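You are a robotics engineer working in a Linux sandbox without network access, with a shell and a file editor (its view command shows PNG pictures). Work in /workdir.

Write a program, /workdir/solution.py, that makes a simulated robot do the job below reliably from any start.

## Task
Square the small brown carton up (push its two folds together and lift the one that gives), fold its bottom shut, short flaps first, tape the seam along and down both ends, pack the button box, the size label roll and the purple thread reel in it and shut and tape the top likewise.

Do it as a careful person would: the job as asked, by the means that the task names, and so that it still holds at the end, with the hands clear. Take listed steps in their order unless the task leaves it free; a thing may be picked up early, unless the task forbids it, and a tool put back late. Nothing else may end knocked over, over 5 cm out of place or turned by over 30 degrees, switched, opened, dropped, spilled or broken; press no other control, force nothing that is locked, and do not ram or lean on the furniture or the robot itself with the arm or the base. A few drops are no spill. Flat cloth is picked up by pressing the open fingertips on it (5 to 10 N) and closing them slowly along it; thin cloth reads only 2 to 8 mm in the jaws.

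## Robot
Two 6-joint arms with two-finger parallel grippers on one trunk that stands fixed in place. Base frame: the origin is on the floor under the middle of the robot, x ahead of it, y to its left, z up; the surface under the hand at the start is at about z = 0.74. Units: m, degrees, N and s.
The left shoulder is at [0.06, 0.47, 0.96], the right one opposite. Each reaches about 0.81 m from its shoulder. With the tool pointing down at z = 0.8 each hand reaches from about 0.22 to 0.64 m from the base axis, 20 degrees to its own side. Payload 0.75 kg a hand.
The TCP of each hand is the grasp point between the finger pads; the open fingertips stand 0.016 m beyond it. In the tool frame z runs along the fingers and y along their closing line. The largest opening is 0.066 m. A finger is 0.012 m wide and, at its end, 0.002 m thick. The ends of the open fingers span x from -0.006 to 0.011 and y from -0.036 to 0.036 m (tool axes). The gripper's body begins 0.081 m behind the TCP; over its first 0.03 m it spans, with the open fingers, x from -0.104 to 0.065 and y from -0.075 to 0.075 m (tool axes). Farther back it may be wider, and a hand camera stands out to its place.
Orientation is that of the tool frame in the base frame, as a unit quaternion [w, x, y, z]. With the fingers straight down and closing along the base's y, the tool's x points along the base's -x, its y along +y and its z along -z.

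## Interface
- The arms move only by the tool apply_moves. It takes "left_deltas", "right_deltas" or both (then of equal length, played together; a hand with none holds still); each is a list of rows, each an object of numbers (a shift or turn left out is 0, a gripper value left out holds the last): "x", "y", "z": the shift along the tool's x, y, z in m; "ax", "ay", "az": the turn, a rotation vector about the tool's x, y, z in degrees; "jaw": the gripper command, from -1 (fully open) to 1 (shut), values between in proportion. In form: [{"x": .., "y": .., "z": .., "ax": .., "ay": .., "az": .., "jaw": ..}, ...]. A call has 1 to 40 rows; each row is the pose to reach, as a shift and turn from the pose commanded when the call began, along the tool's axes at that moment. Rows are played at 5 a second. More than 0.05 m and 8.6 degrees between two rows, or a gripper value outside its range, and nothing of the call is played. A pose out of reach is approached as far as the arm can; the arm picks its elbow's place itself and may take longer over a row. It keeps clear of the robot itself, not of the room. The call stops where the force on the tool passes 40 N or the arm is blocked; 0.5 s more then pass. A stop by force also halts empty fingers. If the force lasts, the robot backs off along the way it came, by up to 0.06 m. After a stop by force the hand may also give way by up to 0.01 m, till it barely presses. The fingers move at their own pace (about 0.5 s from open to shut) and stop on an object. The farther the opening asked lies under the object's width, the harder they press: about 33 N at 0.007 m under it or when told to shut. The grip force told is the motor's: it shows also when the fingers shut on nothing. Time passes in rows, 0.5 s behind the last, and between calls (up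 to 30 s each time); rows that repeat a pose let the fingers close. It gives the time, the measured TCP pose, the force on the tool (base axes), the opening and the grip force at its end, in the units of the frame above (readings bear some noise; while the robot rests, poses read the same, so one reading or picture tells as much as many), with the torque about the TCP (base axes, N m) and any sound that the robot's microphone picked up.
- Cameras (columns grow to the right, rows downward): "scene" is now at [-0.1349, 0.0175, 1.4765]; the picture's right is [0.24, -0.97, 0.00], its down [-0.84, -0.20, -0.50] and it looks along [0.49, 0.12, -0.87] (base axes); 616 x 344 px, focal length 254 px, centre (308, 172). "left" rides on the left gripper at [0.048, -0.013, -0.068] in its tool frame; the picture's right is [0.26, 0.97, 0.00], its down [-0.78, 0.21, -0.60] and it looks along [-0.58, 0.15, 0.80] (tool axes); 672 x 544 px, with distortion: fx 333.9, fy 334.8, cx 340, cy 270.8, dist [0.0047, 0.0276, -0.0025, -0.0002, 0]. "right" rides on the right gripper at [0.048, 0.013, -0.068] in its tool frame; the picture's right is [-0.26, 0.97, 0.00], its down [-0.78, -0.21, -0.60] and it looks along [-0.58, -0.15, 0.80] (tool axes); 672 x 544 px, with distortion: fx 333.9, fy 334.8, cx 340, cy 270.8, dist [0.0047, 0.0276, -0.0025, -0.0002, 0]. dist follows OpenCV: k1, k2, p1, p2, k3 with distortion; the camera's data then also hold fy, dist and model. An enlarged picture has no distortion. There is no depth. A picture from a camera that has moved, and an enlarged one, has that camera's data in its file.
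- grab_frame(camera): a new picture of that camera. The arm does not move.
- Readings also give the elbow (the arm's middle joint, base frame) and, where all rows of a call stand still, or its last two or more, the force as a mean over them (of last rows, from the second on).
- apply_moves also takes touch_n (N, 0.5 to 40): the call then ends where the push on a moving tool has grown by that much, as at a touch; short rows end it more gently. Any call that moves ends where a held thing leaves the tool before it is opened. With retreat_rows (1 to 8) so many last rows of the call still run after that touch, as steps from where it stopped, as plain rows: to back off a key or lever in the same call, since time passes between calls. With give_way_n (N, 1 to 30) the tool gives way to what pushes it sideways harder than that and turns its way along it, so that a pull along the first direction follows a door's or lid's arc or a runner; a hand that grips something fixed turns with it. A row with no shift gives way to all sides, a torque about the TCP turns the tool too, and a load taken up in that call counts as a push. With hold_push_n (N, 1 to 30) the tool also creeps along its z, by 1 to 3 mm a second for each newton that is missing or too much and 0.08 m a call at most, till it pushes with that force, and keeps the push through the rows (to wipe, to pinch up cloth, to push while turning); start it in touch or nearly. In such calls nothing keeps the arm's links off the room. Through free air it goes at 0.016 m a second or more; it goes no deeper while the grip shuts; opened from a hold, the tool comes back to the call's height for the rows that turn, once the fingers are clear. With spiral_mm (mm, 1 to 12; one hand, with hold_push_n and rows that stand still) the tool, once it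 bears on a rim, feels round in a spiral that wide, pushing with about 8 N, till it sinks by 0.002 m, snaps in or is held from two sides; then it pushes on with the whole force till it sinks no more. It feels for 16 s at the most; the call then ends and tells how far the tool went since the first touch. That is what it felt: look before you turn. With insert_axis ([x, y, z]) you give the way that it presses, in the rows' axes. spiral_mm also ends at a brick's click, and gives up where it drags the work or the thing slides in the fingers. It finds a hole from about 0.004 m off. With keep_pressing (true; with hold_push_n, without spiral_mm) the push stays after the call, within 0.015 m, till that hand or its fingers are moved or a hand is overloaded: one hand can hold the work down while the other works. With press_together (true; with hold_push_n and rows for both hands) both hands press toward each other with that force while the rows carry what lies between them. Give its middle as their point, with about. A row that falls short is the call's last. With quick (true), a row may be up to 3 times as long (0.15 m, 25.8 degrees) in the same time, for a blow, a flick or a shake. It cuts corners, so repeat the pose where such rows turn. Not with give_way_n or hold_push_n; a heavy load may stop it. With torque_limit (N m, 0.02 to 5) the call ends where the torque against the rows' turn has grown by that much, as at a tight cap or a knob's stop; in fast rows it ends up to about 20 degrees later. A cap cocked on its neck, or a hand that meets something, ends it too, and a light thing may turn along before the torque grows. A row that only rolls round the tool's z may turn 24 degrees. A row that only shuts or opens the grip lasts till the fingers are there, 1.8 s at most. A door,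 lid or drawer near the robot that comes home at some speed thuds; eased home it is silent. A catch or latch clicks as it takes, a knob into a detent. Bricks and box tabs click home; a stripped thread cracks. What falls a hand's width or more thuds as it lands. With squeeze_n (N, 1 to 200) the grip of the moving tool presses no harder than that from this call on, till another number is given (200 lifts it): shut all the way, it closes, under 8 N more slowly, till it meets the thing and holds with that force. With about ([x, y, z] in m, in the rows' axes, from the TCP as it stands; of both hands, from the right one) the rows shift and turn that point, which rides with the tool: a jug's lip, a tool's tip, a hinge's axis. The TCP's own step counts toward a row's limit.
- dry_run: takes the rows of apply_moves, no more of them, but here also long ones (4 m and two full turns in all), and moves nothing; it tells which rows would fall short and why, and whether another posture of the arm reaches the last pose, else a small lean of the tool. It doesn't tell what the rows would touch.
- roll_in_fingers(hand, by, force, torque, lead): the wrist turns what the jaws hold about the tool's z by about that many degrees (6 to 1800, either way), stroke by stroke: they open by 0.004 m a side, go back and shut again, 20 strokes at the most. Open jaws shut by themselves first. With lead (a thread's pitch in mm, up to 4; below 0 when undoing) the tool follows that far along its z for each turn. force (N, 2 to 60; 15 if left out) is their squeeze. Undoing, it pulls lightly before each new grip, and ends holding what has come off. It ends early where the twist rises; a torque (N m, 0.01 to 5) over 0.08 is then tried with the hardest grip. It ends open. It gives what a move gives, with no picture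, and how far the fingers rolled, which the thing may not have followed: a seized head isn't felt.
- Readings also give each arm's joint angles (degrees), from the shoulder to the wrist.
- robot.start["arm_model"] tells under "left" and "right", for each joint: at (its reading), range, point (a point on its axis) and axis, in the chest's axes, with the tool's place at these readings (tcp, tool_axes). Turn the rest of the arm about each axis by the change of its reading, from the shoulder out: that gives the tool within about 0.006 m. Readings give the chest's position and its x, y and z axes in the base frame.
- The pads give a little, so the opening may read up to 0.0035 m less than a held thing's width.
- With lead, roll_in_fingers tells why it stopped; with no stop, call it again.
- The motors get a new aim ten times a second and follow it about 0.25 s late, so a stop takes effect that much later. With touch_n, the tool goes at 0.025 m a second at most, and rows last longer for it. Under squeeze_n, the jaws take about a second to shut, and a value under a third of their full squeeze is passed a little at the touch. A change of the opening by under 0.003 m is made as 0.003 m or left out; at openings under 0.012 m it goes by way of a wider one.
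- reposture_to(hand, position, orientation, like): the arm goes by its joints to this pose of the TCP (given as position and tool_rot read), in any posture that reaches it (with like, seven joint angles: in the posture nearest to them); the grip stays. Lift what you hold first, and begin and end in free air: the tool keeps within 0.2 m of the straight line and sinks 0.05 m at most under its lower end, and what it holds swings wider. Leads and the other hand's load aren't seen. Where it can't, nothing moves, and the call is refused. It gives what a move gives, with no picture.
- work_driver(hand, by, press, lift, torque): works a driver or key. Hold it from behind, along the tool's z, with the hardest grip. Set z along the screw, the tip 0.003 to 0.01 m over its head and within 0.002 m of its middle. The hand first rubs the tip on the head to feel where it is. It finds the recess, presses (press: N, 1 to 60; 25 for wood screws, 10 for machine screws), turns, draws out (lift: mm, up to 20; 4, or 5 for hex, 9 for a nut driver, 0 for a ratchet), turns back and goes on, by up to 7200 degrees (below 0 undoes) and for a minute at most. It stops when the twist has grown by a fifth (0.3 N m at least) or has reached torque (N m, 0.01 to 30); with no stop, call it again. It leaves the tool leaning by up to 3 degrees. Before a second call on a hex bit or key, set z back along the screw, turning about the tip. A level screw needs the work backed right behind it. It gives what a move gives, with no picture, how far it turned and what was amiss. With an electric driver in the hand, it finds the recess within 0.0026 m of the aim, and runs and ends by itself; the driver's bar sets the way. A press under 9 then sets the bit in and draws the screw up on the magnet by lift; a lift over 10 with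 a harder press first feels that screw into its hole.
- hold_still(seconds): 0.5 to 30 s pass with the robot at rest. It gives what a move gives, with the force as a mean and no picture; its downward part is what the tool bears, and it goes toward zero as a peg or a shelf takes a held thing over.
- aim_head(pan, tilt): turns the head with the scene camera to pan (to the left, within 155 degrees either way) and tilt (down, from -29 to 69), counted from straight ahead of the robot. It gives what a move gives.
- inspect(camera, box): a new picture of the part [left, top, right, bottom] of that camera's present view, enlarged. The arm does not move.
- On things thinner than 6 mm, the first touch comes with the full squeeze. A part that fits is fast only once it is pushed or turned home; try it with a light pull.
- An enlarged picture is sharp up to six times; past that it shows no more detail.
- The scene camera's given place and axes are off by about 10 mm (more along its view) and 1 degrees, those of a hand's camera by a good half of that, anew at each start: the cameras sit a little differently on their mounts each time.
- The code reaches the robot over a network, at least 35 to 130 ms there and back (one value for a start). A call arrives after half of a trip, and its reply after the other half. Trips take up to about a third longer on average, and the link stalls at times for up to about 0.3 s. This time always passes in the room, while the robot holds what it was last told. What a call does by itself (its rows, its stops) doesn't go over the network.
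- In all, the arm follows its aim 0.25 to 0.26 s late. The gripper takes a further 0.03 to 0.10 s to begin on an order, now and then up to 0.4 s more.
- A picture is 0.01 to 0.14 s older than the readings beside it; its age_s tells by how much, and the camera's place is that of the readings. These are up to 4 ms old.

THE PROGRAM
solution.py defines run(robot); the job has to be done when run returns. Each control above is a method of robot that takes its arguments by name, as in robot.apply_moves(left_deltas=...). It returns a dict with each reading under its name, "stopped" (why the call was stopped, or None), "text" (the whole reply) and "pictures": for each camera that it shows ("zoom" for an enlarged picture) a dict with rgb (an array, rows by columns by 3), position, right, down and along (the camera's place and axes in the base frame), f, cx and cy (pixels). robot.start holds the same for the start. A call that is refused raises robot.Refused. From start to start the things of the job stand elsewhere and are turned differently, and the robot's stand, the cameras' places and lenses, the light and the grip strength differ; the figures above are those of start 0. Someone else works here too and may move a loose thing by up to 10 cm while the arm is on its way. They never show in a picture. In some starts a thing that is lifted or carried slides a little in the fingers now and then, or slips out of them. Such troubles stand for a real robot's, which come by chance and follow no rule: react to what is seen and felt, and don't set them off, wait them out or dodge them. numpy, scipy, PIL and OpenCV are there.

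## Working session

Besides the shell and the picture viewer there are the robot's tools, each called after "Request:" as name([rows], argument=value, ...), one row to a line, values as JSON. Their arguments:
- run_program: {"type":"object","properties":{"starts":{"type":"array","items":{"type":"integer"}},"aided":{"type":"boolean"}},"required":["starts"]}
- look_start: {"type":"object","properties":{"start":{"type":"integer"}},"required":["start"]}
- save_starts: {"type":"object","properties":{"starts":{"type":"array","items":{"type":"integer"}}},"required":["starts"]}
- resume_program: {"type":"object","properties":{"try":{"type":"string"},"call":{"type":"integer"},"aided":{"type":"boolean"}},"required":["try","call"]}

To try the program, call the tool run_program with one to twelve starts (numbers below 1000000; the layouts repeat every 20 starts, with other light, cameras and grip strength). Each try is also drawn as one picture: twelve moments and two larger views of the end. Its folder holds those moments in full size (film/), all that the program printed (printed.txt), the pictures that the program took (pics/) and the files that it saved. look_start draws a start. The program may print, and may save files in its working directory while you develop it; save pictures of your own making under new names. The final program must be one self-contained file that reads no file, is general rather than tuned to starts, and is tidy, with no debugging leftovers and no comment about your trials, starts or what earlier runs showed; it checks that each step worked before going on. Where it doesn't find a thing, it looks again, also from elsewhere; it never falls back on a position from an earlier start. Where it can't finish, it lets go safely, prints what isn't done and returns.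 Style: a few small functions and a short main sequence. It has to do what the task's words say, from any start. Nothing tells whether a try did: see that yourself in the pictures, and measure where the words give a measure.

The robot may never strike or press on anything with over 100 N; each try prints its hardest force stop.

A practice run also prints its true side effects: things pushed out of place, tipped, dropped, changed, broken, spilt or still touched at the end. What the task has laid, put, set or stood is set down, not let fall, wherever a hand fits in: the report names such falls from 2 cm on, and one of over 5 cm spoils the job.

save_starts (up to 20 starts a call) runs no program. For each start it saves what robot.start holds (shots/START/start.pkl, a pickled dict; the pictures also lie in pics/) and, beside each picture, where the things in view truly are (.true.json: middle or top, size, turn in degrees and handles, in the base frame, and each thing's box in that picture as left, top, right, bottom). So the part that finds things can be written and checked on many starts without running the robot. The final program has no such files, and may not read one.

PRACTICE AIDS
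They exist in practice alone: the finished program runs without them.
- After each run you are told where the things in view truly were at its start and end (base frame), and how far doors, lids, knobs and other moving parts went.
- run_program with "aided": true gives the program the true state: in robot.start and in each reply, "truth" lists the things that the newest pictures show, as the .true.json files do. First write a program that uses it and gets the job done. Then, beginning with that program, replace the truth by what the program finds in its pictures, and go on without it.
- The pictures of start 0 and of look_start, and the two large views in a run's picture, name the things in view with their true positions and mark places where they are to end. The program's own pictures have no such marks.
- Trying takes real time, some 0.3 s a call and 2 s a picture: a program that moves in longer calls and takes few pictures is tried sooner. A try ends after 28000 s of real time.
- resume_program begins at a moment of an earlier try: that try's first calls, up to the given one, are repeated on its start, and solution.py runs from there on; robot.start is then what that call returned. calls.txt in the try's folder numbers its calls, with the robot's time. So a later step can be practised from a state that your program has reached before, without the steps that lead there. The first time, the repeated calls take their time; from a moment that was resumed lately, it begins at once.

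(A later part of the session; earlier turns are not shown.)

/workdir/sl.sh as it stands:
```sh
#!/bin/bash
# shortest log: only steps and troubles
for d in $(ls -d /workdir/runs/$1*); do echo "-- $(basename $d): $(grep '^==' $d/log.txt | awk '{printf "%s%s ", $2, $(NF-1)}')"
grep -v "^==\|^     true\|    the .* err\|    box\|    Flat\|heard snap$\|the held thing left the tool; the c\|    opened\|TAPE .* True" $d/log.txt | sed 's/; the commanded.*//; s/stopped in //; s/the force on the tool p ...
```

Request:
run_program(starts=[112,132,113,133,114,134,111,115,117,107], aided=true)

```text
start 112: the program ran to its end; ended at 1519 s after 602 calls; force stops 0; side effects: none; picture: runs/099_start112/film.png
truly, at the start (base frame, m): small brown carton middle [0.387, -0.248, 0.742], turned -98.0 degrees; button box middle [0.328, 0.02, 0.756], turned -165.0 degrees; small brown carton inside top [0.346, -0.243, 0.808], turned -98.0 degrees; size label roll middle [0.367, -0.063, 0.755], turned 95.0 degrees; purple thread reel middle [0.52, -0.057, 0.769], turned -29.0 degrees; small brown carton back bottom flap middle [0.289, -0.366, 0.75], turned to 0.0 degrees (shut 90.0, open 0.0); green thumb knob middle [0.399, 0.11, 0.757], turned -90.0 degrees; small brown carton back wall middle [0.369, -0.377, 0.75], turned to 178.0 degrees (shut 90.0, open 0.0); small brown carton left bottom flap middle [0.315, -0.208, 0.748], turned to 0.0 degrees (shut 90.0, open 0.0); blue thumb knob middle [0.451, 0.11, 0.757], turned -90.0 degrees; small brown carton back top flap middle [0.45, -0.388, 0.75], turned to 0.0 degrees (shut 90.0, open 0.0); tension spring middle [0.399, 0.16, 0.757], turned -90.0 degrees; small brown carton front bottom flap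 middle [0.307, -0.237, 0.742], turned to 0.0 degrees (shut 90.0, open 0.0); small brown carton left wall middle [0.391, -0.219, 0.748], turned to 2.0 degrees (shut 90.0, open 0.0); yellow thumb knob middle [0.503, 0.11, 0.757], turned -90.0 degrees; small brown carton front top flap middle [0.468, -0.26, 0.742], turned to 0.0 degrees (shut 90.0, open 0.0)
truly, at the end (base frame, m): small brown carton middle [0.422, -0.084, 0.79], turned -35.0 degrees; button box middle [0.363, -0.101, 0.763], turned -125.0 degrees; small brown carton inside top [0.385, -0.139, 0.748], turned -35.0 degrees; size label roll middle [0.43, -0.14, 0.762], turned 104.0 degrees; purple thread reel middle [0.371, -0.178, 0.772], turned 153.0 degrees; eyelet bar middle [0.412, 0.34, 0.75], turned -88.0 degrees; red tape gun middle [0.467, -0.559, 0.769], turned 5.0 degrees; tension spring middle [0.399, 0.16, 0.757], turned -90.0 degrees; green thumb knob middle [0.399, 0.11, 0.757], turned -90.0 degrees; disc peg board middle [0.477, 0.545, 0.753], turned -90.0 degrees; blue thumb knob middle [0.451, 0.11, 0.757], turned -90.0 degrees; tension spring middle [0.503, 0.16, 0.757], turned -90.0 degrees
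truly, parts that move: small brown carton back bottom flap turns from 90 (shut) to 0 (open) degrees: 0 at the start, -3 to 90.4 on the way, 90 at the end; small brown carton back wall turns from 90 (shut) to 0 (open) degrees: 178 at the start, 46.2 to 178 on the way, 91.8 at the end; small brown carton left bottom flap turns from 90 (shut) to 0 (open) degrees: 0 at the start, -0.8 to 143.8 on the way, 89.7 at the end; small brown carton back top flap turns from 90 (shut) to 0 (open) degrees: 0 at the start, -1.5 to 90.4 on the way, 89.2 at the end; small brown carton front bottom flap turns from 90 (shut) to 0 (open) degrees: 0 at the start, -1.4 to 90.4 on the way, 90 at the end; small brown carton left wall turns from 90 (shut) to 0 (open) degrees: 2 at the start, 2 to 133.8 on the way, 88.2 at the end; small brown carton front top flap turns from 90 (shut) to 0 (open) degrees: 0 at the start, -2.2 to 90.4 on the way, 90.4 at the end; small brown carton left top flap turns from 90 (shut) to 0 (open) degrees: 0 at the start, -1 to 144 on the way, 90.1 at the end

start 132: the program ran to its end; ended at 1602 s after 642 calls; force stops 0; side effects: none; picture: runs/099_start132/film.png
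truly, at the start (base frame, m): small brown carton middle [0.387, -0.248, 0.742], turned -98.0 degrees; button box middle [0.328, 0.02, 0.756], turned -165.0 degrees; small brown carton inside top [0.346, -0.243, 0.808], turned -98.0 degrees; size label roll middle [0.367, -0.063, 0.755], turned 95.0 degrees; purple thread reel middle [0.52, -0.057, 0.769], turned -29.0 degrees; green thumb knob middle [0.399, 0.11, 0.757], turned -90.0 degrees; small brown carton left bottom flap middle [0.315, -0.208, 0.748], turned to 0.0 degrees (shut 90.0, open 0.0); blue thumb knob middle [0.451, 0.11, 0.757], turned -90.0 degrees; small brown carton back wall middle [0.369, -0.377, 0.75], turned to 178.0 degrees (shut 90.0, open 0.0); small brown carton front bottom flap middle [0.307, -0.237, 0.742], turned to 0.0 degrees (shut 90.0, open 0.0); small brown carton left wall middle [0.391, -0.219, 0.748], turned to 2.0 degrees (shut 90.0, open 0.0); small brown carton back bottom flap middle [0.289, -0.366, 0.75], turned to 0.0 degrees (shut 90.0, open 0.0); small brown carton back top flap middle [0.45, -0.388, 0.75], turned to 0.0 degrees (shut 90.0, open 0.0); red tape gun middle [0.462, -0.558, 0.769], turned 5.0 degrees; yellow thumb knob middle [0.503, 0.11, 0.757], turned -90.0 degrees; spring peg board middle [0.477, 0.135, 0.747], turned -90.0 degrees
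truly, at the end (base frame, m): small brown carton middle [0.448, -0.09, 0.79], turned -33.0 degrees; button box middle [0.386, -0.111, 0.763], turned -125.0 degrees; size label roll middle [0.462, -0.14, 0.762], turned 32.0 degrees; purple thread reel middle [0.401, -0.176, 0.774], turned 151.0 degrees; eyelet bar middle [0.412, 0.34, 0.75], turned -88.0 degrees; red tape gun middle [0.464, -0.558, 0.769], turned 5.0 degrees; green thumb knob middle [0.399, 0.11, 0.757], turned -90.0 degrees; disc peg board middle [0.477, 0.545, 0.753], turned -90.0 degrees; blue thumb knob middle [0.451, 0.11, 0.757], turned -90.0 degrees; tension spring middle [0.503, 0.16, 0.757], turned -90.0 degrees
truly, parts that move: small brown carton left bottom flap turns from 90 (shut) to 0 (open) degrees: 0 at the start, -1.3 to 143.3 on the way, 89.7 at the end; small brown carton back wall turns from 90 (shut) to 0 (open) degrees: 178 at the start, 46.7 to 178 on the way, 90 at the end; small brown carton front bottom flap turns from 90 (shut) to 0 (open) degrees: 0 at the start, -1.1 to 90.4 on the way, 90 at the end; small brown carton left wall turns from 90 (shut) to 0 (open) degrees: 2 at the start, 2 to 133.3 on the way, 90 at the end; small brown carton back bottom flap turns from 90 (shut) to 0 (open) degrees: 0 at the start, -2.6 to 90.4 on the way, 90 at the end; small brown carton back top flap turns from 90 (shut) to 0 (open) degrees: 0 at the start, -1.3 to 90.4 on the way, 89.7 at the end; small brown carton front top flap turns from 90 (shut) to 0 (open) degrees: 0 at the start, -1.7 to 90.4 on the way, 90.4 at the end; small brown carton left top flap turns from 90 (shut) to 0 (open) degrees: 0 at the start, -0.5 to 144.8 on the way, 90.1 at the end

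start 113: the program ran to its end; ended at 745 s after 327 calls; force stops 0; side effects: none; picture: runs/099_start113/film.png
truly, at the start (base frame, m): small brown carton middle [0.361, -0.241, 0.742], turned -73.0 degrees; button box middle [0.572, 0.003, 0.756], turned -18.0 degrees; small brown carton inside top [0.321, -0.253, 0.808], turned -73.0 degrees; size label roll middle [0.294, -0.04, 0.755], turned -21.0 degrees; purple thread reel middle [0.391, -0.043, 0.769], turned -178.0 degrees; green thumb knob middle [0.349, 0.11, 0.757], turned -90.0 degrees; blue thumb knob middle [0.401, 0.11, 0.757], turned -90.0 degrees; small brown carton back wall middle [0.4, -0.365, 0.75], turned to 178.0 degrees (shut 90.0, open 0.0); tension spring middle [0.349, 0.16, 0.757], turned -90.0 degrees; small brown carton left wall middle [0.353, -0.212, 0.748], turned to 2.0 degrees (shut 90.0, open 0.0); small brown carton back top flap middle [0.478, -0.341, 0.75], turned to 0.0 degrees (shut 90.0, open 0.0); small brown carton back bottom flap middle [0.322, -0.389, 0.75], turned to 0.0 degrees (shut 90.0, open 0.0); yellow thumb knob middle [0.453, 0.11, 0.757], turned -90.0 degrees; small brown carton left bottom flap middle [0.279, -0.235, 0.748], turned to 0.0 degrees (shut 90.0, open 0.0); small brown carton left top flap middle [0.427, -0.189, 0.748], turned to 0.0 degrees (shut 90.0, open 0.0); spring peg board middle [0.427, 0.135, 0.747], turned -90.0 degrees
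truly, at the end (base frame, m): small brown carton middle [0.313, -0.214, 0.854], turned -31.0 degrees; button box middle [0.572, 0.003, 0.756], turned -18.0 degrees; small brown carton inside top [0.348, -0.157, 0.896], turned -31.0 degrees; size label roll middle [0.434, -0.023, 0.755], turned 50.0 degrees; purple thread reel middle [0.328, 0.006, 0.769], turned 115.0 degrees; eyelet bar middle [0.362, 0.34, 0.75], turned -88.0 degrees; red tape gun middle [0.432, -0.517, 0.767], turned 137.0 degrees; tension spring middle [0.349, 0.16, 0.757], turned -90.0 degrees; small brown carton front bottom flap middle [0.325, -0.194, 0.925], turned to 45.4 degrees (shut 90.0, open 0.0); tension spring middle [0.401, 0.16, 0.757], turned -90.0 degrees; disc peg board middle [0.427, 0.545, 0.753], turned -90.0 degrees; green thumb knob middle [0.349, 0.11, 0.757], turned -90.0 degrees; tension spring middle [0.453, 0.16, 0.757], turned -90.0 degrees; small brown carton right bottom flap middle [0.406, -0.191, 0.899], turned to 89.2 degrees (shut 90.0, open 0.0); blue thumb knob middle [0.401, 0.11, 0.757], turned -90.0 degrees; spring peg board middle [0.427, 0.135, 0.747], turned -90.0 degrees
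truly, parts that move: small brown carton back wall turns from 90 (shut) to 0 (open) degrees: 178 at the start, 46.2 to 178 on the way, 93 at the end; small brown carton left wall turns from 90 (shut) to 0 (open) degrees: 2 at the start, 2 to 133.8 on the way, 87 at the end; small brown carton back top flap turns from 90 (shut) to 0 (open) degrees: 0 at the start, -1.5 to 6.4 on the way, 1.9 at the end; small brown carton back bottom flap turns from 90 (shut) to 0 (open) degrees: 0 at the start, -1.4 to 90.4 on the way, 53.1 at the end; small brown carton left bottom flap turns from 90 (shut) to 0 (open) degrees: 0 at the start, -0.5 to 144.1 on the way, 88.4 at the end; small brown carton left top flap turns from 90 (shut) to 0 (open) degrees: 0 at the start, 0 to 0 on the way, 0 at the end; small brown carton front bottom flap turns from 90 (shut) to 0 (open) degrees: 0 at the start, -0.8 to 90.4 on the way, 45.4 at the end; small brown carton front top flap turns from 90 (shut) to 0 (open) degrees: 0 at the start, -2.1 to 4.1 on the way, 1 at the end

start 133: the program ran to its end; ended at 1583 s after 657 calls; force stops 0; side effects: none; picture: runs/099_start133/film.png
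truly, at the start (base frame, m): small brown carton middle [0.361, -0.241, 0.742], turned -73.0 degrees; button box middle [0.572, 0.003, 0.756], turned -18.0 degrees; small brown carton inside top [0.321, -0.253, 0.808], turned -73.0 degrees; size label roll middle [0.294, -0.04, 0.755], turned -21.0 degrees; purple thread reel middle [0.391, -0.043, 0.769], turned -178.0 degrees; small brown carton back wall middle [0.4, -0.365, 0.75], turned to 178.0 degrees (shut 90.0, open 0.0); small brown carton back top flap middle [0.478, -0.341, 0.75], turned to 0.0 degrees (shut 90.0, open 0.0); red tape gun middle [0.404, -0.568, 0.769], turned 10.0 degrees; small brown carton back bottom flap middle [0.322, -0.389, 0.75], turned to 0.0 degrees (shut 90.0, open 0.0); green thumb knob middle [0.349, 0.11, 0.757], turned -90.0 degrees; blue thumb knob middle [0.401, 0.11, 0.757], turned -90.0 degrees; carton leaflet middle [0.636, -0.26, 0.873], turned -90.0 degrees; tension spring middle [0.349, 0.16, 0.757], turned -90.0 degrees; tension spring middle [0.401, 0.16, 0.757], turned -90.0 degrees; yellow thumb knob middle [0.453, 0.11, 0.757], turned -90.0 degrees; spring peg board middle [0.427, 0.135, 0.747], turned -90.0 degrees
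truly, at the end (base frame, m): small brown carton middle [0.348, -0.244, 0.79], turned 147.0 degrees; button box middle [0.36, -0.146, 0.763], turned -121.0 degrees; small brown carton inside top [0.384, -0.188, 0.748], turned 147.0 degrees; size label roll middle [0.426, -0.184, 0.762], turned -37.0 degrees; purple thread reel middle [0.367, -0.223, 0.772], turned -80.0 degrees; eyelet bar middle [0.362, 0.34, 0.75], turned -88.0 degrees; red tape gun middle [0.454, -0.566, 0.767], turned 141.0 degrees; tension spring middle [0.349, 0.16, 0.757], turned -90.0 degrees; tension spring middle [0.401, 0.16, 0.757], turned -90.0 degrees; disc peg board middle [0.427, 0.545, 0.753], turned -90.0 degrees; green thumb knob middle [0.349, 0.11, 0.757], turned -90.0 degrees; tension spring middle [0.453, 0.16, 0.757], turned -90.0 degrees; small brown carton front top flap middle [0.366, -0.216, 0.838], turned to 90.2 degrees (shut 90.0, open 0.0); blue thumb knob middle [0.401, 0.11, 0.757], turned -90.0 degrees; spring peg board middle [0.427, 0.135, 0.747], turned -90.0 degrees; small brown carton left top flap middle [0.435, -0.223, 0.834], turned to 90.0 degrees (shut 90.0, open 0.0)
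truly, parts that move: small brown carton back wall turns from 90 (shut) to 0 (open) degrees: 178 at the start, 46.4 to 178 on the way, 91.8 at the end; small brown carton back top flap turns from 90 (shut) to 0 (open) degrees: 0 at the start, -2.1 to 90.4 on the way, 90.4 at the end; small brown carton back bottom flap turns from 90 (shut) to 0 (open) degrees: 0 at the start, -1.5 to 90.4 on the way, 90 at the end; small brown carton front bottom flap turns from 90 (shut) to 0 (open) degrees: 0 at the start, -0.8 to 90.4 on the way, 90 at the end; small brown carton left bottom flap turns from 90 (shut) to 0 (open) degrees: 0 at the start, -0.2 to 143.2 on the way, 89.7 at the end; small brown carton left wall turns from 90 (shut) to 0 (open) degrees: 2 at the start, 2 to 133.6 on the way, 88.2 at the end; small brown carton front top flap turns from 90 (shut) to 0 (open) degrees: 0 at the start, -2.1 to 90.4 on the way, 90.2 at the end; small brown carton left top flap turns from 90 (shut) to 0 (open) degrees: 0 at the start, -0.5 to 141.2 on the way, 90 at the end

start 114: the program ran to its end; ended at 1449 s after 561 calls; force stops 0; side effects: none; picture: runs/099_start114/film.png
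truly, at the start (base frame, m): small brown carton middle [0.404, -0.177, 0.742], turned -103.0 degrees; button box middle [0.343, 0.044, 0.756], turned -17.0 degrees; small brown carton inside top [0.363, -0.167, 0.808], turned -103.0 degrees; size label roll middle [0.458, 0.054, 0.755], turned -153.0 degrees; purple thread reel middle [0.453, -0.02, 0.769], turned -180.0 degrees; small brown carton back wall middle [0.375, -0.304, 0.75], turned to 178.0 degrees (shut 90.0, open 0.0); small brown carton back top flap middle [0.454, -0.322, 0.75], turned to 0.0 degrees (shut 90.0, open 0.0); green thumb knob middle [0.399, 0.16, 0.757], turned -90.0 degrees; small brown carton back bottom flap middle [0.295, -0.285, 0.75], turned to 0.0 degrees (shut 90.0, open 0.0); blue thumb knob middle [0.451, 0.16, 0.757], turned -90.0 degrees; tension spring middle [0.399, 0.21, 0.757], turned -90.0 degrees; yellow thumb knob middle [0.503, 0.16, 0.757], turned -90.0 degrees; small brown carton front top flap middle [0.483, -0.195, 0.742], turned to 0.0 degrees (shut 90.0, open 0.0); small brown carton left bottom flap middle [0.335, -0.13, 0.748], turned to 0.0 degrees (shut 90.0, open 0.0); small brown carton left wall middle [0.411, -0.148, 0.748], turned to 2.0 degrees (shut 90.0, open 0.0); spring peg board middle [0.477, 0.185, 0.747], turned -90.0 degrees
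truly, at the end (base frame, m): small brown carton middle [0.422, -0.115, 0.79], turned -40.0 degrees; button box middle [0.359, -0.124, 0.763], turned 48.0 degrees; small brown carton inside top [0.379, -0.166, 0.748], turned -40.0 degrees; size label roll middle [0.422, -0.171, 0.762], turned 170.0 degrees; purple thread reel middle [0.365, -0.2, 0.772], turned -48.0 degrees; eyelet bar middle [0.412, 0.39, 0.75], turned -88.0 degrees; tension spring middle [0.399, 0.21, 0.757], turned -90.0 degrees; green thumb knob middle [0.399, 0.16, 0.757], turned -90.0 degrees; red tape gun middle [0.515, -0.549, 0.769], turned -10.0 degrees; blue thumb knob middle [0.451, 0.16, 0.757], turned -90.0 degrees; tension spring middle [0.503, 0.21, 0.757], turned -90.0 degrees; small brown carton back top flap middle [0.362, -0.196, 0.838], turned to 89.9 degrees (shut 90.0, open 0.0); spring peg board middle [0.477, 0.185, 0.747], turned -90.0 degrees; small brown carton back wall middle [0.341, -0.221, 0.79], turned to 92.5 degrees (shut 90.0, open 0.0); small brown carton right top flap middle [0.429, -0.21, 0.834], turned to 90.0 degrees (shut 90.0, open 0.0); yellow t-shirt middle [0.486, -0.757, 0.763], its own corners (two of the hem, then the upper outer ends) [[0.397, -0.777, 0.742], [0.467, -0.836, 0.755], [0.541, -0.845, 0.751], [0.451, -0.656, 0.741]], the middle of its top edge [0.593, -0.79, 0.754], 24% lying open
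truly, parts that move: small brown carton back wall turns from 90 (shut) to 0 (open) degrees: 178 at the start, 47.7 to 178 on the way, 92.5 at the end; small brown carton back top flap turns from 90 (shut) to 0 (open) degrees: 0 at the start, -1.5 to 90.4 on the way, 89.9 at the end; small brown carton back bottom flap turns from 90 (shut) to 0 (open) degrees: 0 at the start, -1.7 to 90.4 on the way, 90 at the end; small brown carton front top flap turns from 90 (shut) to 0 (open) degrees: 0 at the start, -1.4 to 90.4 on the way, 90.4 at the end; small brown carton left bottom flap turns from 90 (shut) to 0 (open) degrees: 0 at the start, -0.8 to 145.2 on the way, 89.6 at the end; small brown carton left wall turns from 90 (shut) to 0 (open) degrees: 2 at the start, 2 to 132.3 on the way, 87.5 at the end; small brown carton front bottom flap turns from 90 (shut) to 0 (open) degrees: 0 at the start, -1.4 to 90.4 on the way, 90 at the end; small brown carton left top flap turns from 90 (shut) to 0 (open) degrees: 0 at the start, -0.1 to 141.9 on the way, 90 at the end

start 134: the program ran to its end; ended at 1509 s after 580 calls; force stops 0; side effects: none; picture: runs/099_start134/film.png
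truly, at the start (base frame, m): small brown carton middle [0.404, -0.177, 0.742], turned -103.0 degrees; button box middle [0.343, 0.044, 0.756], turned -17.0 degrees; small brown carton inside top [0.363, -0.167, 0.808], turned -103.0 degrees; size label roll middle [0.458, 0.054, 0.755], turned -153.0 degrees; purple thread reel middle [0.453, -0.02, 0.769], turned -180.0 degrees; green thumb knob middle [0.399, 0.16, 0.757], turned -90.0 degrees; small brown carton back top flap middle [0.454, -0.322, 0.75], turned to 0.0 degrees (shut 90.0, open 0.0); small brown carton back wall middle [0.375, -0.304, 0.75], turned to 178.0 degrees (shut 90.0, open 0.0); blue thumb knob middle [0.451, 0.16, 0.757], turned -90.0 degrees; small brown carton left bottom flap middle [0.335, -0.13, 0.748], turned to 0.0 degrees (shut 90.0, open 0.0); tension spring middle [0.399, 0.21, 0.757], turned -90.0 degrees; small brown carton back bottom flap middle [0.295, -0.285, 0.75], turned to 0.0 degrees (shut 90.0, open 0.0); yellow thumb knob middle [0.503, 0.16, 0.757], turned -90.0 degrees; small brown carton left wall middle [0.411, -0.148, 0.748], turned to 2.0 degrees (shut 90.0, open 0.0); small brown carton front top flap middle [0.483, -0.195, 0.742], turned to 0.0 degrees (shut 90.0, open 0.0); small brown carton front bottom flap middle [0.325, -0.159, 0.742], turned to 0.0 degrees (shut 90.0, open 0.0)
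truly, at the end (base frame, m): small brown carton middle [0.418, -0.104, 0.79], turned -35.0 degrees; button box middle [0.356, -0.117, 0.763], turned 54.0 degrees; small brown carton inside top [0.38, -0.159, 0.748], turned -35.0 degrees; size label roll middle [0.414, -0.154, 0.761], turned 172.0 degrees; purple thread reel middle [0.372, -0.19, 0.772], turned -57.0 degrees; eyelet bar middle [0.412, 0.39, 0.75], turned -88.0 degrees; tension spring middle [0.399, 0.21, 0.757], turned -90.0 degrees; green thumb knob middle [0.399, 0.16, 0.757], turned -90.0 degrees; red tape gun middle [0.507, -0.547, 0.769], turned -10.0 degrees; blue thumb knob middle [0.451, 0.16, 0.757], turned -90.0 degrees; spring peg board middle [0.477, 0.185, 0.747], turned -90.0 degrees; small brown carton back top flap middle [0.365, -0.189, 0.838], turned to 89.9 degrees (shut 90.0, open 0.0); small brown carton back wall middle [0.346, -0.216, 0.79], turned to 91.9 degrees (shut 90.0, open 0.0); yellow t-shirt middle [0.486, -0.757, 0.763], its own corners (two of the hem, then the upper outer ends) [[0.397, -0.777, 0.742], [0.467, -0.836, 0.755], [0.541, -0.845, 0.751], [0.451, -0.656, 0.741]], the middle of its top edge [0.593, -0.79, 0.754], 24% lying open; yellow thumb knob middle [0.503, 0.16, 0.757], turned -90.0 degrees; small brown carton right top flap middle [0.434, -0.197, 0.834], turned to 89.6 degrees (shut 90.0, open 0.0)
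truly, parts that move: small brown carton back top flap turns from 90 (shut) to 0 (open) degrees: 0 at the start, -1.5 to 90.4 on the way, 89.9 at the end; small brown carton back wall turns from 90 (shut) to 0 (open) degrees: 178 at the start, 47.4 to 178 on the way, 91.9 at the end; small brown carton left bottom flap turns from 90 (shut) to 0 (open) degrees: 0 at the start, -1 to 144.3 on the way, 89.6 at the end; small brown carton back bottom flap turns from 90 (shut) to 0 (open) degrees: 0 at the start, -1.9 to 90.4 on the way, 90 at the end; small brown carton left wall turns from 90 (shut) to 0 (open) degrees: 2 at the start, 2 to 132.6 on the way, 88.1 at the end; small brown carton front top flap turns from 90 (shut) to 0 (open) degrees: 0 at the start, -1.7 to 90.4 on the way, 90 at the end; small brown carton front bottom flap turns from 90 (shut) to 0 (open) degrees: 0 at the start, -1.4 to 90.4 on the way, 90 at the end; small brown carton left top flap turns from 90 (shut) to 0 (open) degrees: 0 at the start, -0.2 to 144.3 on the way, 89.6 at the end

start 111: the program ran to its end; ended at 1545 s after 632 calls; force stops 0; side effects: none; picture: runs/099_start111/film.png
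truly, at the start (base frame, m): small brown carton middle [0.477, -0.015, 0.742], turned -90.0 degrees; button box middle [0.45, 0.182, 0.756], turned -127.0 degrees; small brown carton inside top [0.435, -0.015, 0.808], turned -90.0 degrees; size label roll middle [0.542, 0.146, 0.755], turned 175.0 degrees; purple thread reel middle [0.683, 0.195, 0.769], turned 120.0 degrees; small brown carton back bottom flap middle [0.396, -0.145, 0.75], turned to 0.0 degrees (shut 90.0, open 0.0); small brown carton back wall middle [0.477, -0.145, 0.75], turned to 178.0 degrees (shut 90.0, open 0.0); small brown carton front bottom flap middle [0.396, -0.015, 0.742], turned to 0.0 degrees (shut 90.0, open 0.0); small brown carton back top flap middle [0.558, -0.145, 0.75], turned to 0.0 degrees (shut 90.0, open 0.0); small brown carton left bottom flap middle [0.4, 0.015, 0.748], turned to 0.0 degrees (shut 90.0, open 0.0); small brown carton left wall middle [0.477, 0.015, 0.748], turned to 2.0 degrees (shut 90.0, open 0.0); small brown carton front top flap middle [0.558, -0.015, 0.742], turned to 0.0 degrees (shut 90.0, open 0.0); red tape gun middle [0.526, -0.356, 0.769], turned 10.0 degrees; small brown carton left top flap middle [0.554, 0.015, 0.748], turned to 0.0 degrees (shut 90.0, open 0.0); green thumb knob middle [0.449, 0.31, 0.757], turned -90.0 degrees; tension spring middle [0.449, 0.36, 0.757], turned -90.0 degrees
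truly, at the end (base frame, m): small brown carton middle [0.442, -0.059, 0.79], turned -36.0 degrees; button box middle [0.383, -0.072, 0.763], turned -126.0 degrees; small brown carton inside top [0.402, -0.113, 0.748], turned -36.0 degrees; size label roll middle [0.444, -0.103, 0.762], turned 91.0 degrees; purple thread reel middle [0.396, -0.149, 0.774], turned 155.0 degrees; tension spring middle [0.449, 0.36, 0.757], turned -90.0 degrees; green thumb knob middle [0.449, 0.31, 0.757], turned -90.0 degrees; tension spring middle [0.501, 0.36, 0.757], turned -90.0 degrees; blue thumb knob middle [0.501, 0.31, 0.757], turned -90.0 degrees; yellow t-shirt middle [0.536, -0.607, 0.763], its own corners (two of the hem, then the upper outer ends) [[0.447, -0.627, 0.742], [0.517, -0.686, 0.755], [0.591, -0.695, 0.751], [0.501, -0.506, 0.741]], the middle of its top edge [0.643, -0.64, 0.754], 24% lying open; eyelet bar middle [0.462, 0.54, 0.75], turned -88.0 degrees; spring peg board middle [0.527, 0.335, 0.747], turned -90.0 degrees; tension spring middle [0.553, 0.36, 0.757], turned -90.0 degrees; yellow thumb knob middle [0.553, 0.31, 0.757], turned -90.0 degrees
truly, parts that move: small brown carton back bottom flap turns from 90 (shut) to 0 (open) degrees: 0 at the start, -3.8 to 90.4 on the way, 90 at the end; small brown carton back wall turns from 90 (shut) to 0 (open) degrees: 178 at the start, 46.8 to 178 on the way, 92.8 at the end; small brown carton front bottom flap turns from 90 (shut) to 0 (open) degrees: 0 at the start, -1.3 to 90.4 on the way, 90 at the end; small brown carton back top flap turns from 90 (shut) to 0 (open) degrees: 0 at the start, -1.5 to 90.4 on the way, 89.9 at the end; small brown carton left bottom flap turns from 90 (shut)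 to 0 (open) degrees: 0 at the start, -1.1 to 143.2 on the way, 89.7 at the end; small brown carton left wall turns from 90 (shut) to 0 (open) degrees: 2 at the start, 2 to 133.2 on the way, 87.2 at the end; small brown carton front top flap turns from 90 (shut) to 0 (open) degrees: 0 at the start, -1.3 to 90.4 on the way, 90.4 at the end; small brown carton left top flap turns from 90 (shut) to 0 (open) degrees: 0 at the start, -0.7 to 143.7 on the way, 90 at the end

start 115: the program ran to its end; ended at 1527 s after 601 calls; force stops 0; side effects: none; picture: runs/099_start115/film.png
truly, at the start (base frame, m): small brown carton middle [0.343, -0.107, 0.742], turned -102.0 degrees; button box middle [0.306, 0.078, 0.756], turned 87.0 degrees; small brown carton inside top [0.302, -0.098, 0.808], turned -102.0 degrees; size label roll middle [0.432, 0.062, 0.755], turned -145.0 degrees; purple thread reel middle [0.486, 0.164, 0.769], turned 69.0 degrees; small brown carton back top flap middle [0.396, -0.251, 0.75], turned to 0.0 degrees (shut 90.0, open 0.0); small brown carton back wall middle [0.316, -0.234, 0.75], turned to 178.0 degrees (shut 90.0, open 0.0); small brown carton front top flap middle [0.423, -0.124, 0.742], turned to 0.0 degrees (shut 90.0, open 0.0); small brown carton left top flap middle [0.425, -0.093, 0.748], turned to 0.0 degrees (shut 90.0, open 0.0); small brown carton left wall middle [0.35, -0.077, 0.748], turned to 2.0 degrees (shut 90.0, open 0.0); small brown carton back bottom flap middle [0.237, -0.217, 0.75], turned to 0.0 degrees (shut 90.0, open 0.0); green thumb knob middle [0.349, 0.26, 0.757], turned -90.0 degrees; blue thumb knob middle [0.401, 0.26, 0.757], turned -90.0 degrees; small brown carton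 front bottom flap middle [0.264, -0.09, 0.742], turned to 0.0 degrees (shut 90.0, open 0.0); small brown carton left bottom flap middle [0.274, -0.061, 0.748], turned to 0.0 degrees (shut 90.0, open 0.0); yellow thumb knob middle [0.453, 0.26, 0.757], turned -90.0 degrees
truly, at the end (base frame, m): small brown carton middle [0.335, -0.192, 0.79], turned 147.0 degrees; button box middle [0.343, -0.097, 0.763], turned 56.0 degrees; size label roll middle [0.416, -0.133, 0.762], turned -155.0 degrees; purple thread reel middle [0.356, -0.173, 0.774], turned 170.0 degrees; tension spring middle [0.349, 0.31, 0.757], turned -90.0 degrees; green thumb knob middle [0.349, 0.26, 0.757], turned -90.0 degrees; tension spring middle [0.401, 0.31, 0.757], turned -90.0 degrees; blue thumb knob middle [0.401, 0.26, 0.757], turned -90.0 degrees; eyelet bar middle [0.362, 0.49, 0.75], turned -88.0 degrees; tension spring middle [0.453, 0.31, 0.757], turned -90.0 degrees; yellow t-shirt middle [0.436, -0.657, 0.763], its own corners (two of the hem, then the upper outer ends) [[0.347, -0.677, 0.742], [0.417, -0.736, 0.755], [0.491, -0.745, 0.751], [0.401, -0.556, 0.741]], the middle of its top edge [0.543, -0.69, 0.754], 24% lying open; spring peg board middle [0.427, 0.285, 0.747], turned -90.0 degrees; yellow thumb knob middle [0.453, 0.26, 0.757], turned -90.0 degrees; red thumb knob middle [0.505, 0.26, 0.757], turned -90.0 degrees; red tape gun middle [0.532, -0.438, 0.769], turned 0.0 degrees
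truly, parts that move: small brown carton back top flap turns from 90 (shut) to 0 (open) degrees: 0 at the start, -2.1 to 90.4 on the way, 90.4 at the end; small brown carton back wall turns from 90 (shut) to 0 (open) degrees: 178 at the start, 46.5 to 178 on the way, 91.7 at the end; small brown carton front top flap turns from 90 (shut) to 0 (open) degrees: 0 at the start, -1.5 to 90.4 on the way, 90.2 at the end; small brown carton left top flap turns from 90 (shut) to 0 (open) degrees: 0 at the start, -1.8 to 143.5 on the way, 90 at the end; small brown carton left wall turns from 90 (shut) to 0 (open) degrees: 2 at the start, 2 to 133.5 on the way, 88.3 at the end; small brown carton back bottom flap turns from 90 (shut) to 0 (open) degrees: 0 at the start, -1.4 to 90.4 on the way, 90 at the end; small brown carton front bottom flap turns from 90 (shut) to 0 (open) degrees: 0 at the start, -0.4 to 90.4 on the way, 90 at the end; small brown carton left bottom flap turns from 90 (shut) to 0 (open) degrees: 0 at the start, -2.2 to 141.5 on the way, 89.7 at the end

start 117: the program ran to its end; ended at 1562 s after 631 calls; force stops 0; side effects: none; picture: runs/099_start117/film.png
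truly, at the start (base frame, m): small brown carton middle [0.471, -0.099, 0.742], turned -100.0 degrees; button box middle [0.361, 0.068, 0.756], turned -80.0 degrees; small brown carton inside top [0.429, -0.091, 0.808], turned -100.0 degrees; size label roll middle [0.539, 0.069, 0.755], turned 62.0 degrees; purple thread reel middle [0.444, 0.061, 0.769], turned 21.0 degrees; small brown carton back bottom flap middle [0.368, -0.213, 0.75], turned to 0.0 degrees (shut 90.0, open 0.0); green thumb knob middle [0.399, 0.21, 0.757], turned -90.0 degrees; small brown carton back wall middle [0.448, -0.227, 0.75], turned to 178.0 degrees (shut 90.0, open 0.0); blue thumb knob middle [0.451, 0.21, 0.757], turned -90.0 degrees; tension spring middle [0.399, 0.26, 0.757], turned -90.0 degrees; small brown carton front bottom flap middle [0.391, -0.085, 0.742], turned to 0.0 degrees (shut 90.0, open 0.0); small brown carton left bottom flap middle [0.4, -0.056, 0.748], turned to 0.0 degrees (shut 90.0, open 0.0); tension spring middle [0.451, 0.26, 0.757], turned -90.0 degrees; small brown carton back top flap middle [0.528, -0.241, 0.75], turned to 0.0 degrees (shut 90.0, open 0.0); yellow thumb knob middle [0.503, 0.21, 0.757], turned -90.0 degrees; small brown carton left wall middle [0.476, -0.069, 0.748], turned to 2.0 degrees (shut 90.0, open 0.0)
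truly, at the end (base frame, m): small brown carton middle [0.377, -0.176, 0.79], turned 148.0 degrees; button box middle [0.388, -0.076, 0.763], turned -121.0 degrees; small brown carton inside top [0.412, -0.119, 0.748], turned 148.0 degrees; size label roll middle [0.46, -0.11, 0.762], turned 34.0 degrees; purple thread reel middle [0.397, -0.153, 0.772], turned -144.0 degrees; tension spring middle [0.399, 0.26, 0.757], turned -90.0 degrees; eyelet bar middle [0.412, 0.44, 0.75], turned -88.0 degrees; green thumb knob middle [0.399, 0.21, 0.757], turned -90.0 degrees; tension spring middle [0.451, 0.26, 0.757], turned -90.0 degrees; blue thumb knob middle [0.451, 0.21, 0.757], turned -90.0 degrees; tension spring middle [0.503, 0.26, 0.757], turned -90.0 degrees; spring peg board middle [0.477, 0.235, 0.747], turned -90.0 degrees; yellow t-shirt middle [0.486, -0.707, 0.763], its own corners (two of the hem, then the upper outer ends) [[0.397, -0.727, 0.742], [0.467, -0.786, 0.755], [0.541, -0.795, 0.751], [0.451, -0.606, 0.741]], the middle of its top edge [0.593, -0.74, 0.754], 24% lying open; yellow thumb knob middle [0.503, 0.21, 0.757], turned -90.0 degrees; red tape gun middle [0.531, -0.492, 0.769], turned 9.0 degrees; tension spring middle [0.555, 0.26, 0.757], turned -90.0 degrees
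truly, parts that move: small brown carton back bottom flap turns from 90 (shut) to 0 (open) degrees: 0 at the start, -3.7 to 90.4 on the way, 90 at the end; small brown carton back wall turns from 90 (shut) to 0 (open) degrees: 178 at the start, 46.4 to 178 on the way, 92.8 at the end; small brown carton front bottom flap turns from 90 (shut) to 0 (open) degrees: 0 at the start, -0.6 to 90.4 on the way, 90 at the end; small brown carton left bottom flap turns from 90 (shut) to 0 (open) degrees: 0 at the start, 0 to 143.6 on the way, 89.7 at the end; small brown carton back top flap turns from 90 (shut) to 0 (open) degrees: 0 at the start, -1.8 to 90.4 on the way, 90.4 at the end; small brown carton left wall turns from 90 (shut) to 0 (open) degrees: 2 at the start, 2 to 133.6 on the way, 87.2 at the end; small brown carton right bottom flap turns from 90 (shut) to 0 (open) degrees: -0 at the start, -1.3 to 145.4 on the way, 89.7 at the end; small brown carton left top flap turns from 90 (shut) to 0 (open) degrees: 0 at the start, -1.3 to 146.1 on the way, 90.1 at the end

start 107: the program ran to its end; ended at 1617 s after 670 calls; force stops 0; side effects: none; picture: runs/099_start107/film.png
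truly, at the start (base frame, m): small brown carton middle [0.427, 0.035, 0.742], turned -90.0 degrees; button box middle [0.323, 0.178, 0.756], turned 143.0 degrees; small brown carton inside top [0.385, 0.035, 0.808], turned -90.0 degrees; size label roll middle [0.447, 0.23, 0.755], turned -90.0 degrees; purple thread reel middle [0.593, 0.256, 0.769], turned 13.0 degrees; small brown carton back bottom flap middle [0.346, -0.095, 0.75], turned to 0.0 degrees (shut 90.0, open 0.0); small brown carton front bottom flap middle [0.346, 0.035, 0.742], turned to 0.0 degrees (shut 90.0, open 0.0); small brown carton back wall middle [0.427, -0.095, 0.75], turned to 178.0 degrees (shut 90.0, open 0.0); small brown carton left bottom flap middle [0.35, 0.065, 0.748], turned to 0.0 degrees (shut 90.0, open 0.0); green thumb knob middle [0.399, 0.36, 0.757], turned -90.0 degrees; blue thumb knob middle [0.451, 0.36, 0.757], turned -90.0 degrees; small brown carton left wall middle [0.427, 0.065, 0.748], turned to 2.0 degrees (shut 90.0, open 0.0); tension spring middle [0.399, 0.41, 0.757], turned -90.0 degrees; yellow thumb knob middle [0.503, 0.36, 0.757], turned -90.0 degrees; small brown carton back top flap middle [0.508, -0.095, 0.75], turned to 0.0 degrees (shut 90.0, open 0.0); tension spring middle [0.451, 0.41, 0.757], turned -90.0 degrees
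truly, at the end (base frame, m): small brown carton middle [0.435, -0.06, 0.79], turned -37.0 degrees; button box middle [0.374, -0.074, 0.763], turned 51.0 degrees; size label roll middle [0.446, -0.113, 0.762], turned -8.0 degrees; purple thread reel middle [0.381, -0.152, 0.772], turned 45.0 degrees; green thumb knob middle [0.399, 0.36, 0.757], turned -90.0 degrees; tension spring middle [0.399, 0.41, 0.757], turned -90.0 degrees; blue thumb knob middle [0.451, 0.36, 0.757], turned -90.0 degrees; tension spring middle [0.451, 0.41, 0.757], turned -90.0 degrees; yellow t-shirt middle [0.486, -0.557, 0.763], its own corners (two of the hem, then the upper outer ends) [[0.397, -0.577, 0.742], [0.467, -0.636, 0.755], [0.541, -0.645, 0.751], [0.451, -0.456, 0.741]], the middle of its top edge [0.593, -0.59, 0.754], 24% lying open; spring peg board middle [0.477, 0.385, 0.747], turned -90.0 degrees; yellow thumb knob middle [0.503, 0.36, 0.757], turned -90.0 degrees; tension spring middle [0.503, 0.41, 0.757], turned -90.0 degrees; eyelet bar middle [0.412, 0.59, 0.75], turned -88.0 degrees; red thumb knob middle [0.555, 0.36, 0.757], turned -90.0 degrees; tension spring middle [0.555, 0.41, 0.757], turned -90.0 degrees; red tape gun middle [0.47, -0.314, 0.769], turned 8.0 degrees
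truly, parts that move: small brown carton back bottom flap turns from 90 (shut) to 0 (open) degrees: 0 at the start, -3.4 to 90.4 on the way, 90 at the end; small brown carton front bottom flap turns from 90 (shut) to 0 (open) degrees: 0 at the start, -0.2 to 90.4 on the way, 90 at the end; small brown carton back wall turns from 90 (shut) to 0 (open) degrees: 178 at the start, 45.4 to 178 on the way, 92.4 at the end; small brown carton left bottom flap turns from 90 (shut) to 0 (open) degrees: 0 at the start, -0.3 to 145.9 on the way, 89.7 at the end; small brown carton left wall turns from 90 (shut) to 0 (open) degrees: 2 at the start, 2 to 134.6 on the way, 87.6 at the end; small brown carton back top flap turns from 90 (shut) to 0 (open) degrees: 0 at the start, -0.8 to 90.4 on the way, 89.9 at the end; small brown carton left top flap turns from 90 (shut) to 0 (open) degrees: 0 at the start, -0.9 to 143.5 on the way, 90.1 at the end; small brown carton right bottom flap turns from 90 (shut) to 0 (open) degrees: -0 at the start, -0.3 to 142.4 on the way, 89.7 at the end
```

```bash
cd /workdir; ./sl.sh 099 170 14 | grep -v "GRIP True\|heard snap\|heard rip\|drag$\| cal "; for r in 113 133; do grep -n "tape gun\|== .* tape\|tidy\|DROPPED\|GRIP" runs/099_start$r/log.txt | cut -c1-100; done
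```

```text
-- 099_start107: 0#0 1#8 2#39 3#47 4#48 5#99 6#117 7#189 8#230 9#304 10#305 11#320 12#505 13#550 14#589 15#663 16#664 end#669 
    MOVED the label roll
  #398 DROPPED the label roll is not where it was
-- 099_start111: 0#0 1#8 2#39 3#47 4#48 5#98 6#118 7#174 8#200 9#290 10#291 11#307 12#479 13#523 14#549 15#625 16#626 end#631 
-- 099_start112: 0#0 1#7 2#38 3#46 4#71 5#140 6#156 7#213 8#239 9#314 10#315 11#330 12#439 13#494 14#520 15#595 16#596 end#601 
  #385 DROPPED something slipped out of the fingers
-- 099_start113: 0#0 1#7 2#38 3#46 4#91 5#161 6#181 7#230 8#271 
  #282 DROPPED something slipped out of the fingers
  #312 DROPPED something slipped out of the fingers
FAILED Failed('the tape gun was not found') locate:850 < g:1755 < tidy_gun:1368 < tape:1487 < run_steps:1747
-- 099_start114: 0#0 1#7 2#38 3#46 4#47 5#117 6#136 7#187 8#213 9#291 10#292 11#307 12#398 13#447 14#474 15#554 16#555 end#560 
-- 099_start115: 0#0 1#8 2#39 3#47 4#48 5#119 6#139 7#192 8#230 9#303 10#304 11#320 12#433 13#481 14#520 15#594 16#595 end#600 
-- 099_start117: 0#0 1#8 2#39 3#47 4#48 5#115 6#133 7#192 8#232 9#311 10#312 11#326 12#465 13#518 14#544 15#624 16#625 end#630 
-- 099_start132: 0#0 1#7 2#38 3#46 4#103 5#171 6#188 7#243 8#270 9#360 10#361 11#376 12#467 13#530 14#558 15#635 16#636 end#641 
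  #280 DROPPED something slipped out of the fingers
-- 099_start133: 0#0 1#7 2#38 3#46 4#91 5#158 6#178 7#231 8#269 9#346 10#347 11#362 12#479 13#539 14#579 15#646 
  #640 DROPPED something slipped out of the fingers
FAILED Failed('the tape gun was not found') locate:850 < g:1755 < tidy_gun:1368 < run_steps:1747
-- 099_start134: 0#0 1#7 2#38 3#46 4#47 5#118 6#135 7#191 8#217 9#296 10#297 11#311 12#400 13#456 14#494 15#573 16#574 end#579 
8:    the tape gun (327 -599) 11 err (12 2)
45:== 8 tape #271 t=620
46:    the tape gun (328 -599) 11 err (13 2)
49:  #282 DROPPED something slipped out of the fingers
50:    the tape gun (320 -634) 12 err (13 2)
51:    the tape gun (327 -597) 10 err (11 5)
54:  #312 DROPPED something slipped out of the fingers
55:FAILED Failed('the tape gun was not found') locate:850 < g:1755 < tidy_gun:1368 < tape:1487 < run
8:    the tape gun (326 -598) 10 err (11 3)
47:== 8 tape #269 t=624
48:    the tape gun (327 -598) 10 err (12 3)
50:    GRIP True 1 -10
55:    GRIP True -14 -7
59:== 9 tidy_gun #346 t=820
60:    the tape gun (329 -600) 11 err (12 3)
98:== 14 tape #579 t=1411
99:    the tape gun (329 -600) 11 err (12 3)
101:    GRIP True 14 -4
109:  #640 DROPPED something slipped out of the fingers
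113:== 15 tidy_gun #646 t=1574
114:FAILED Failed('the tape gun was not found') locate:850 < g:1755 < tidy_gun:1368 < run_steps:1747
```

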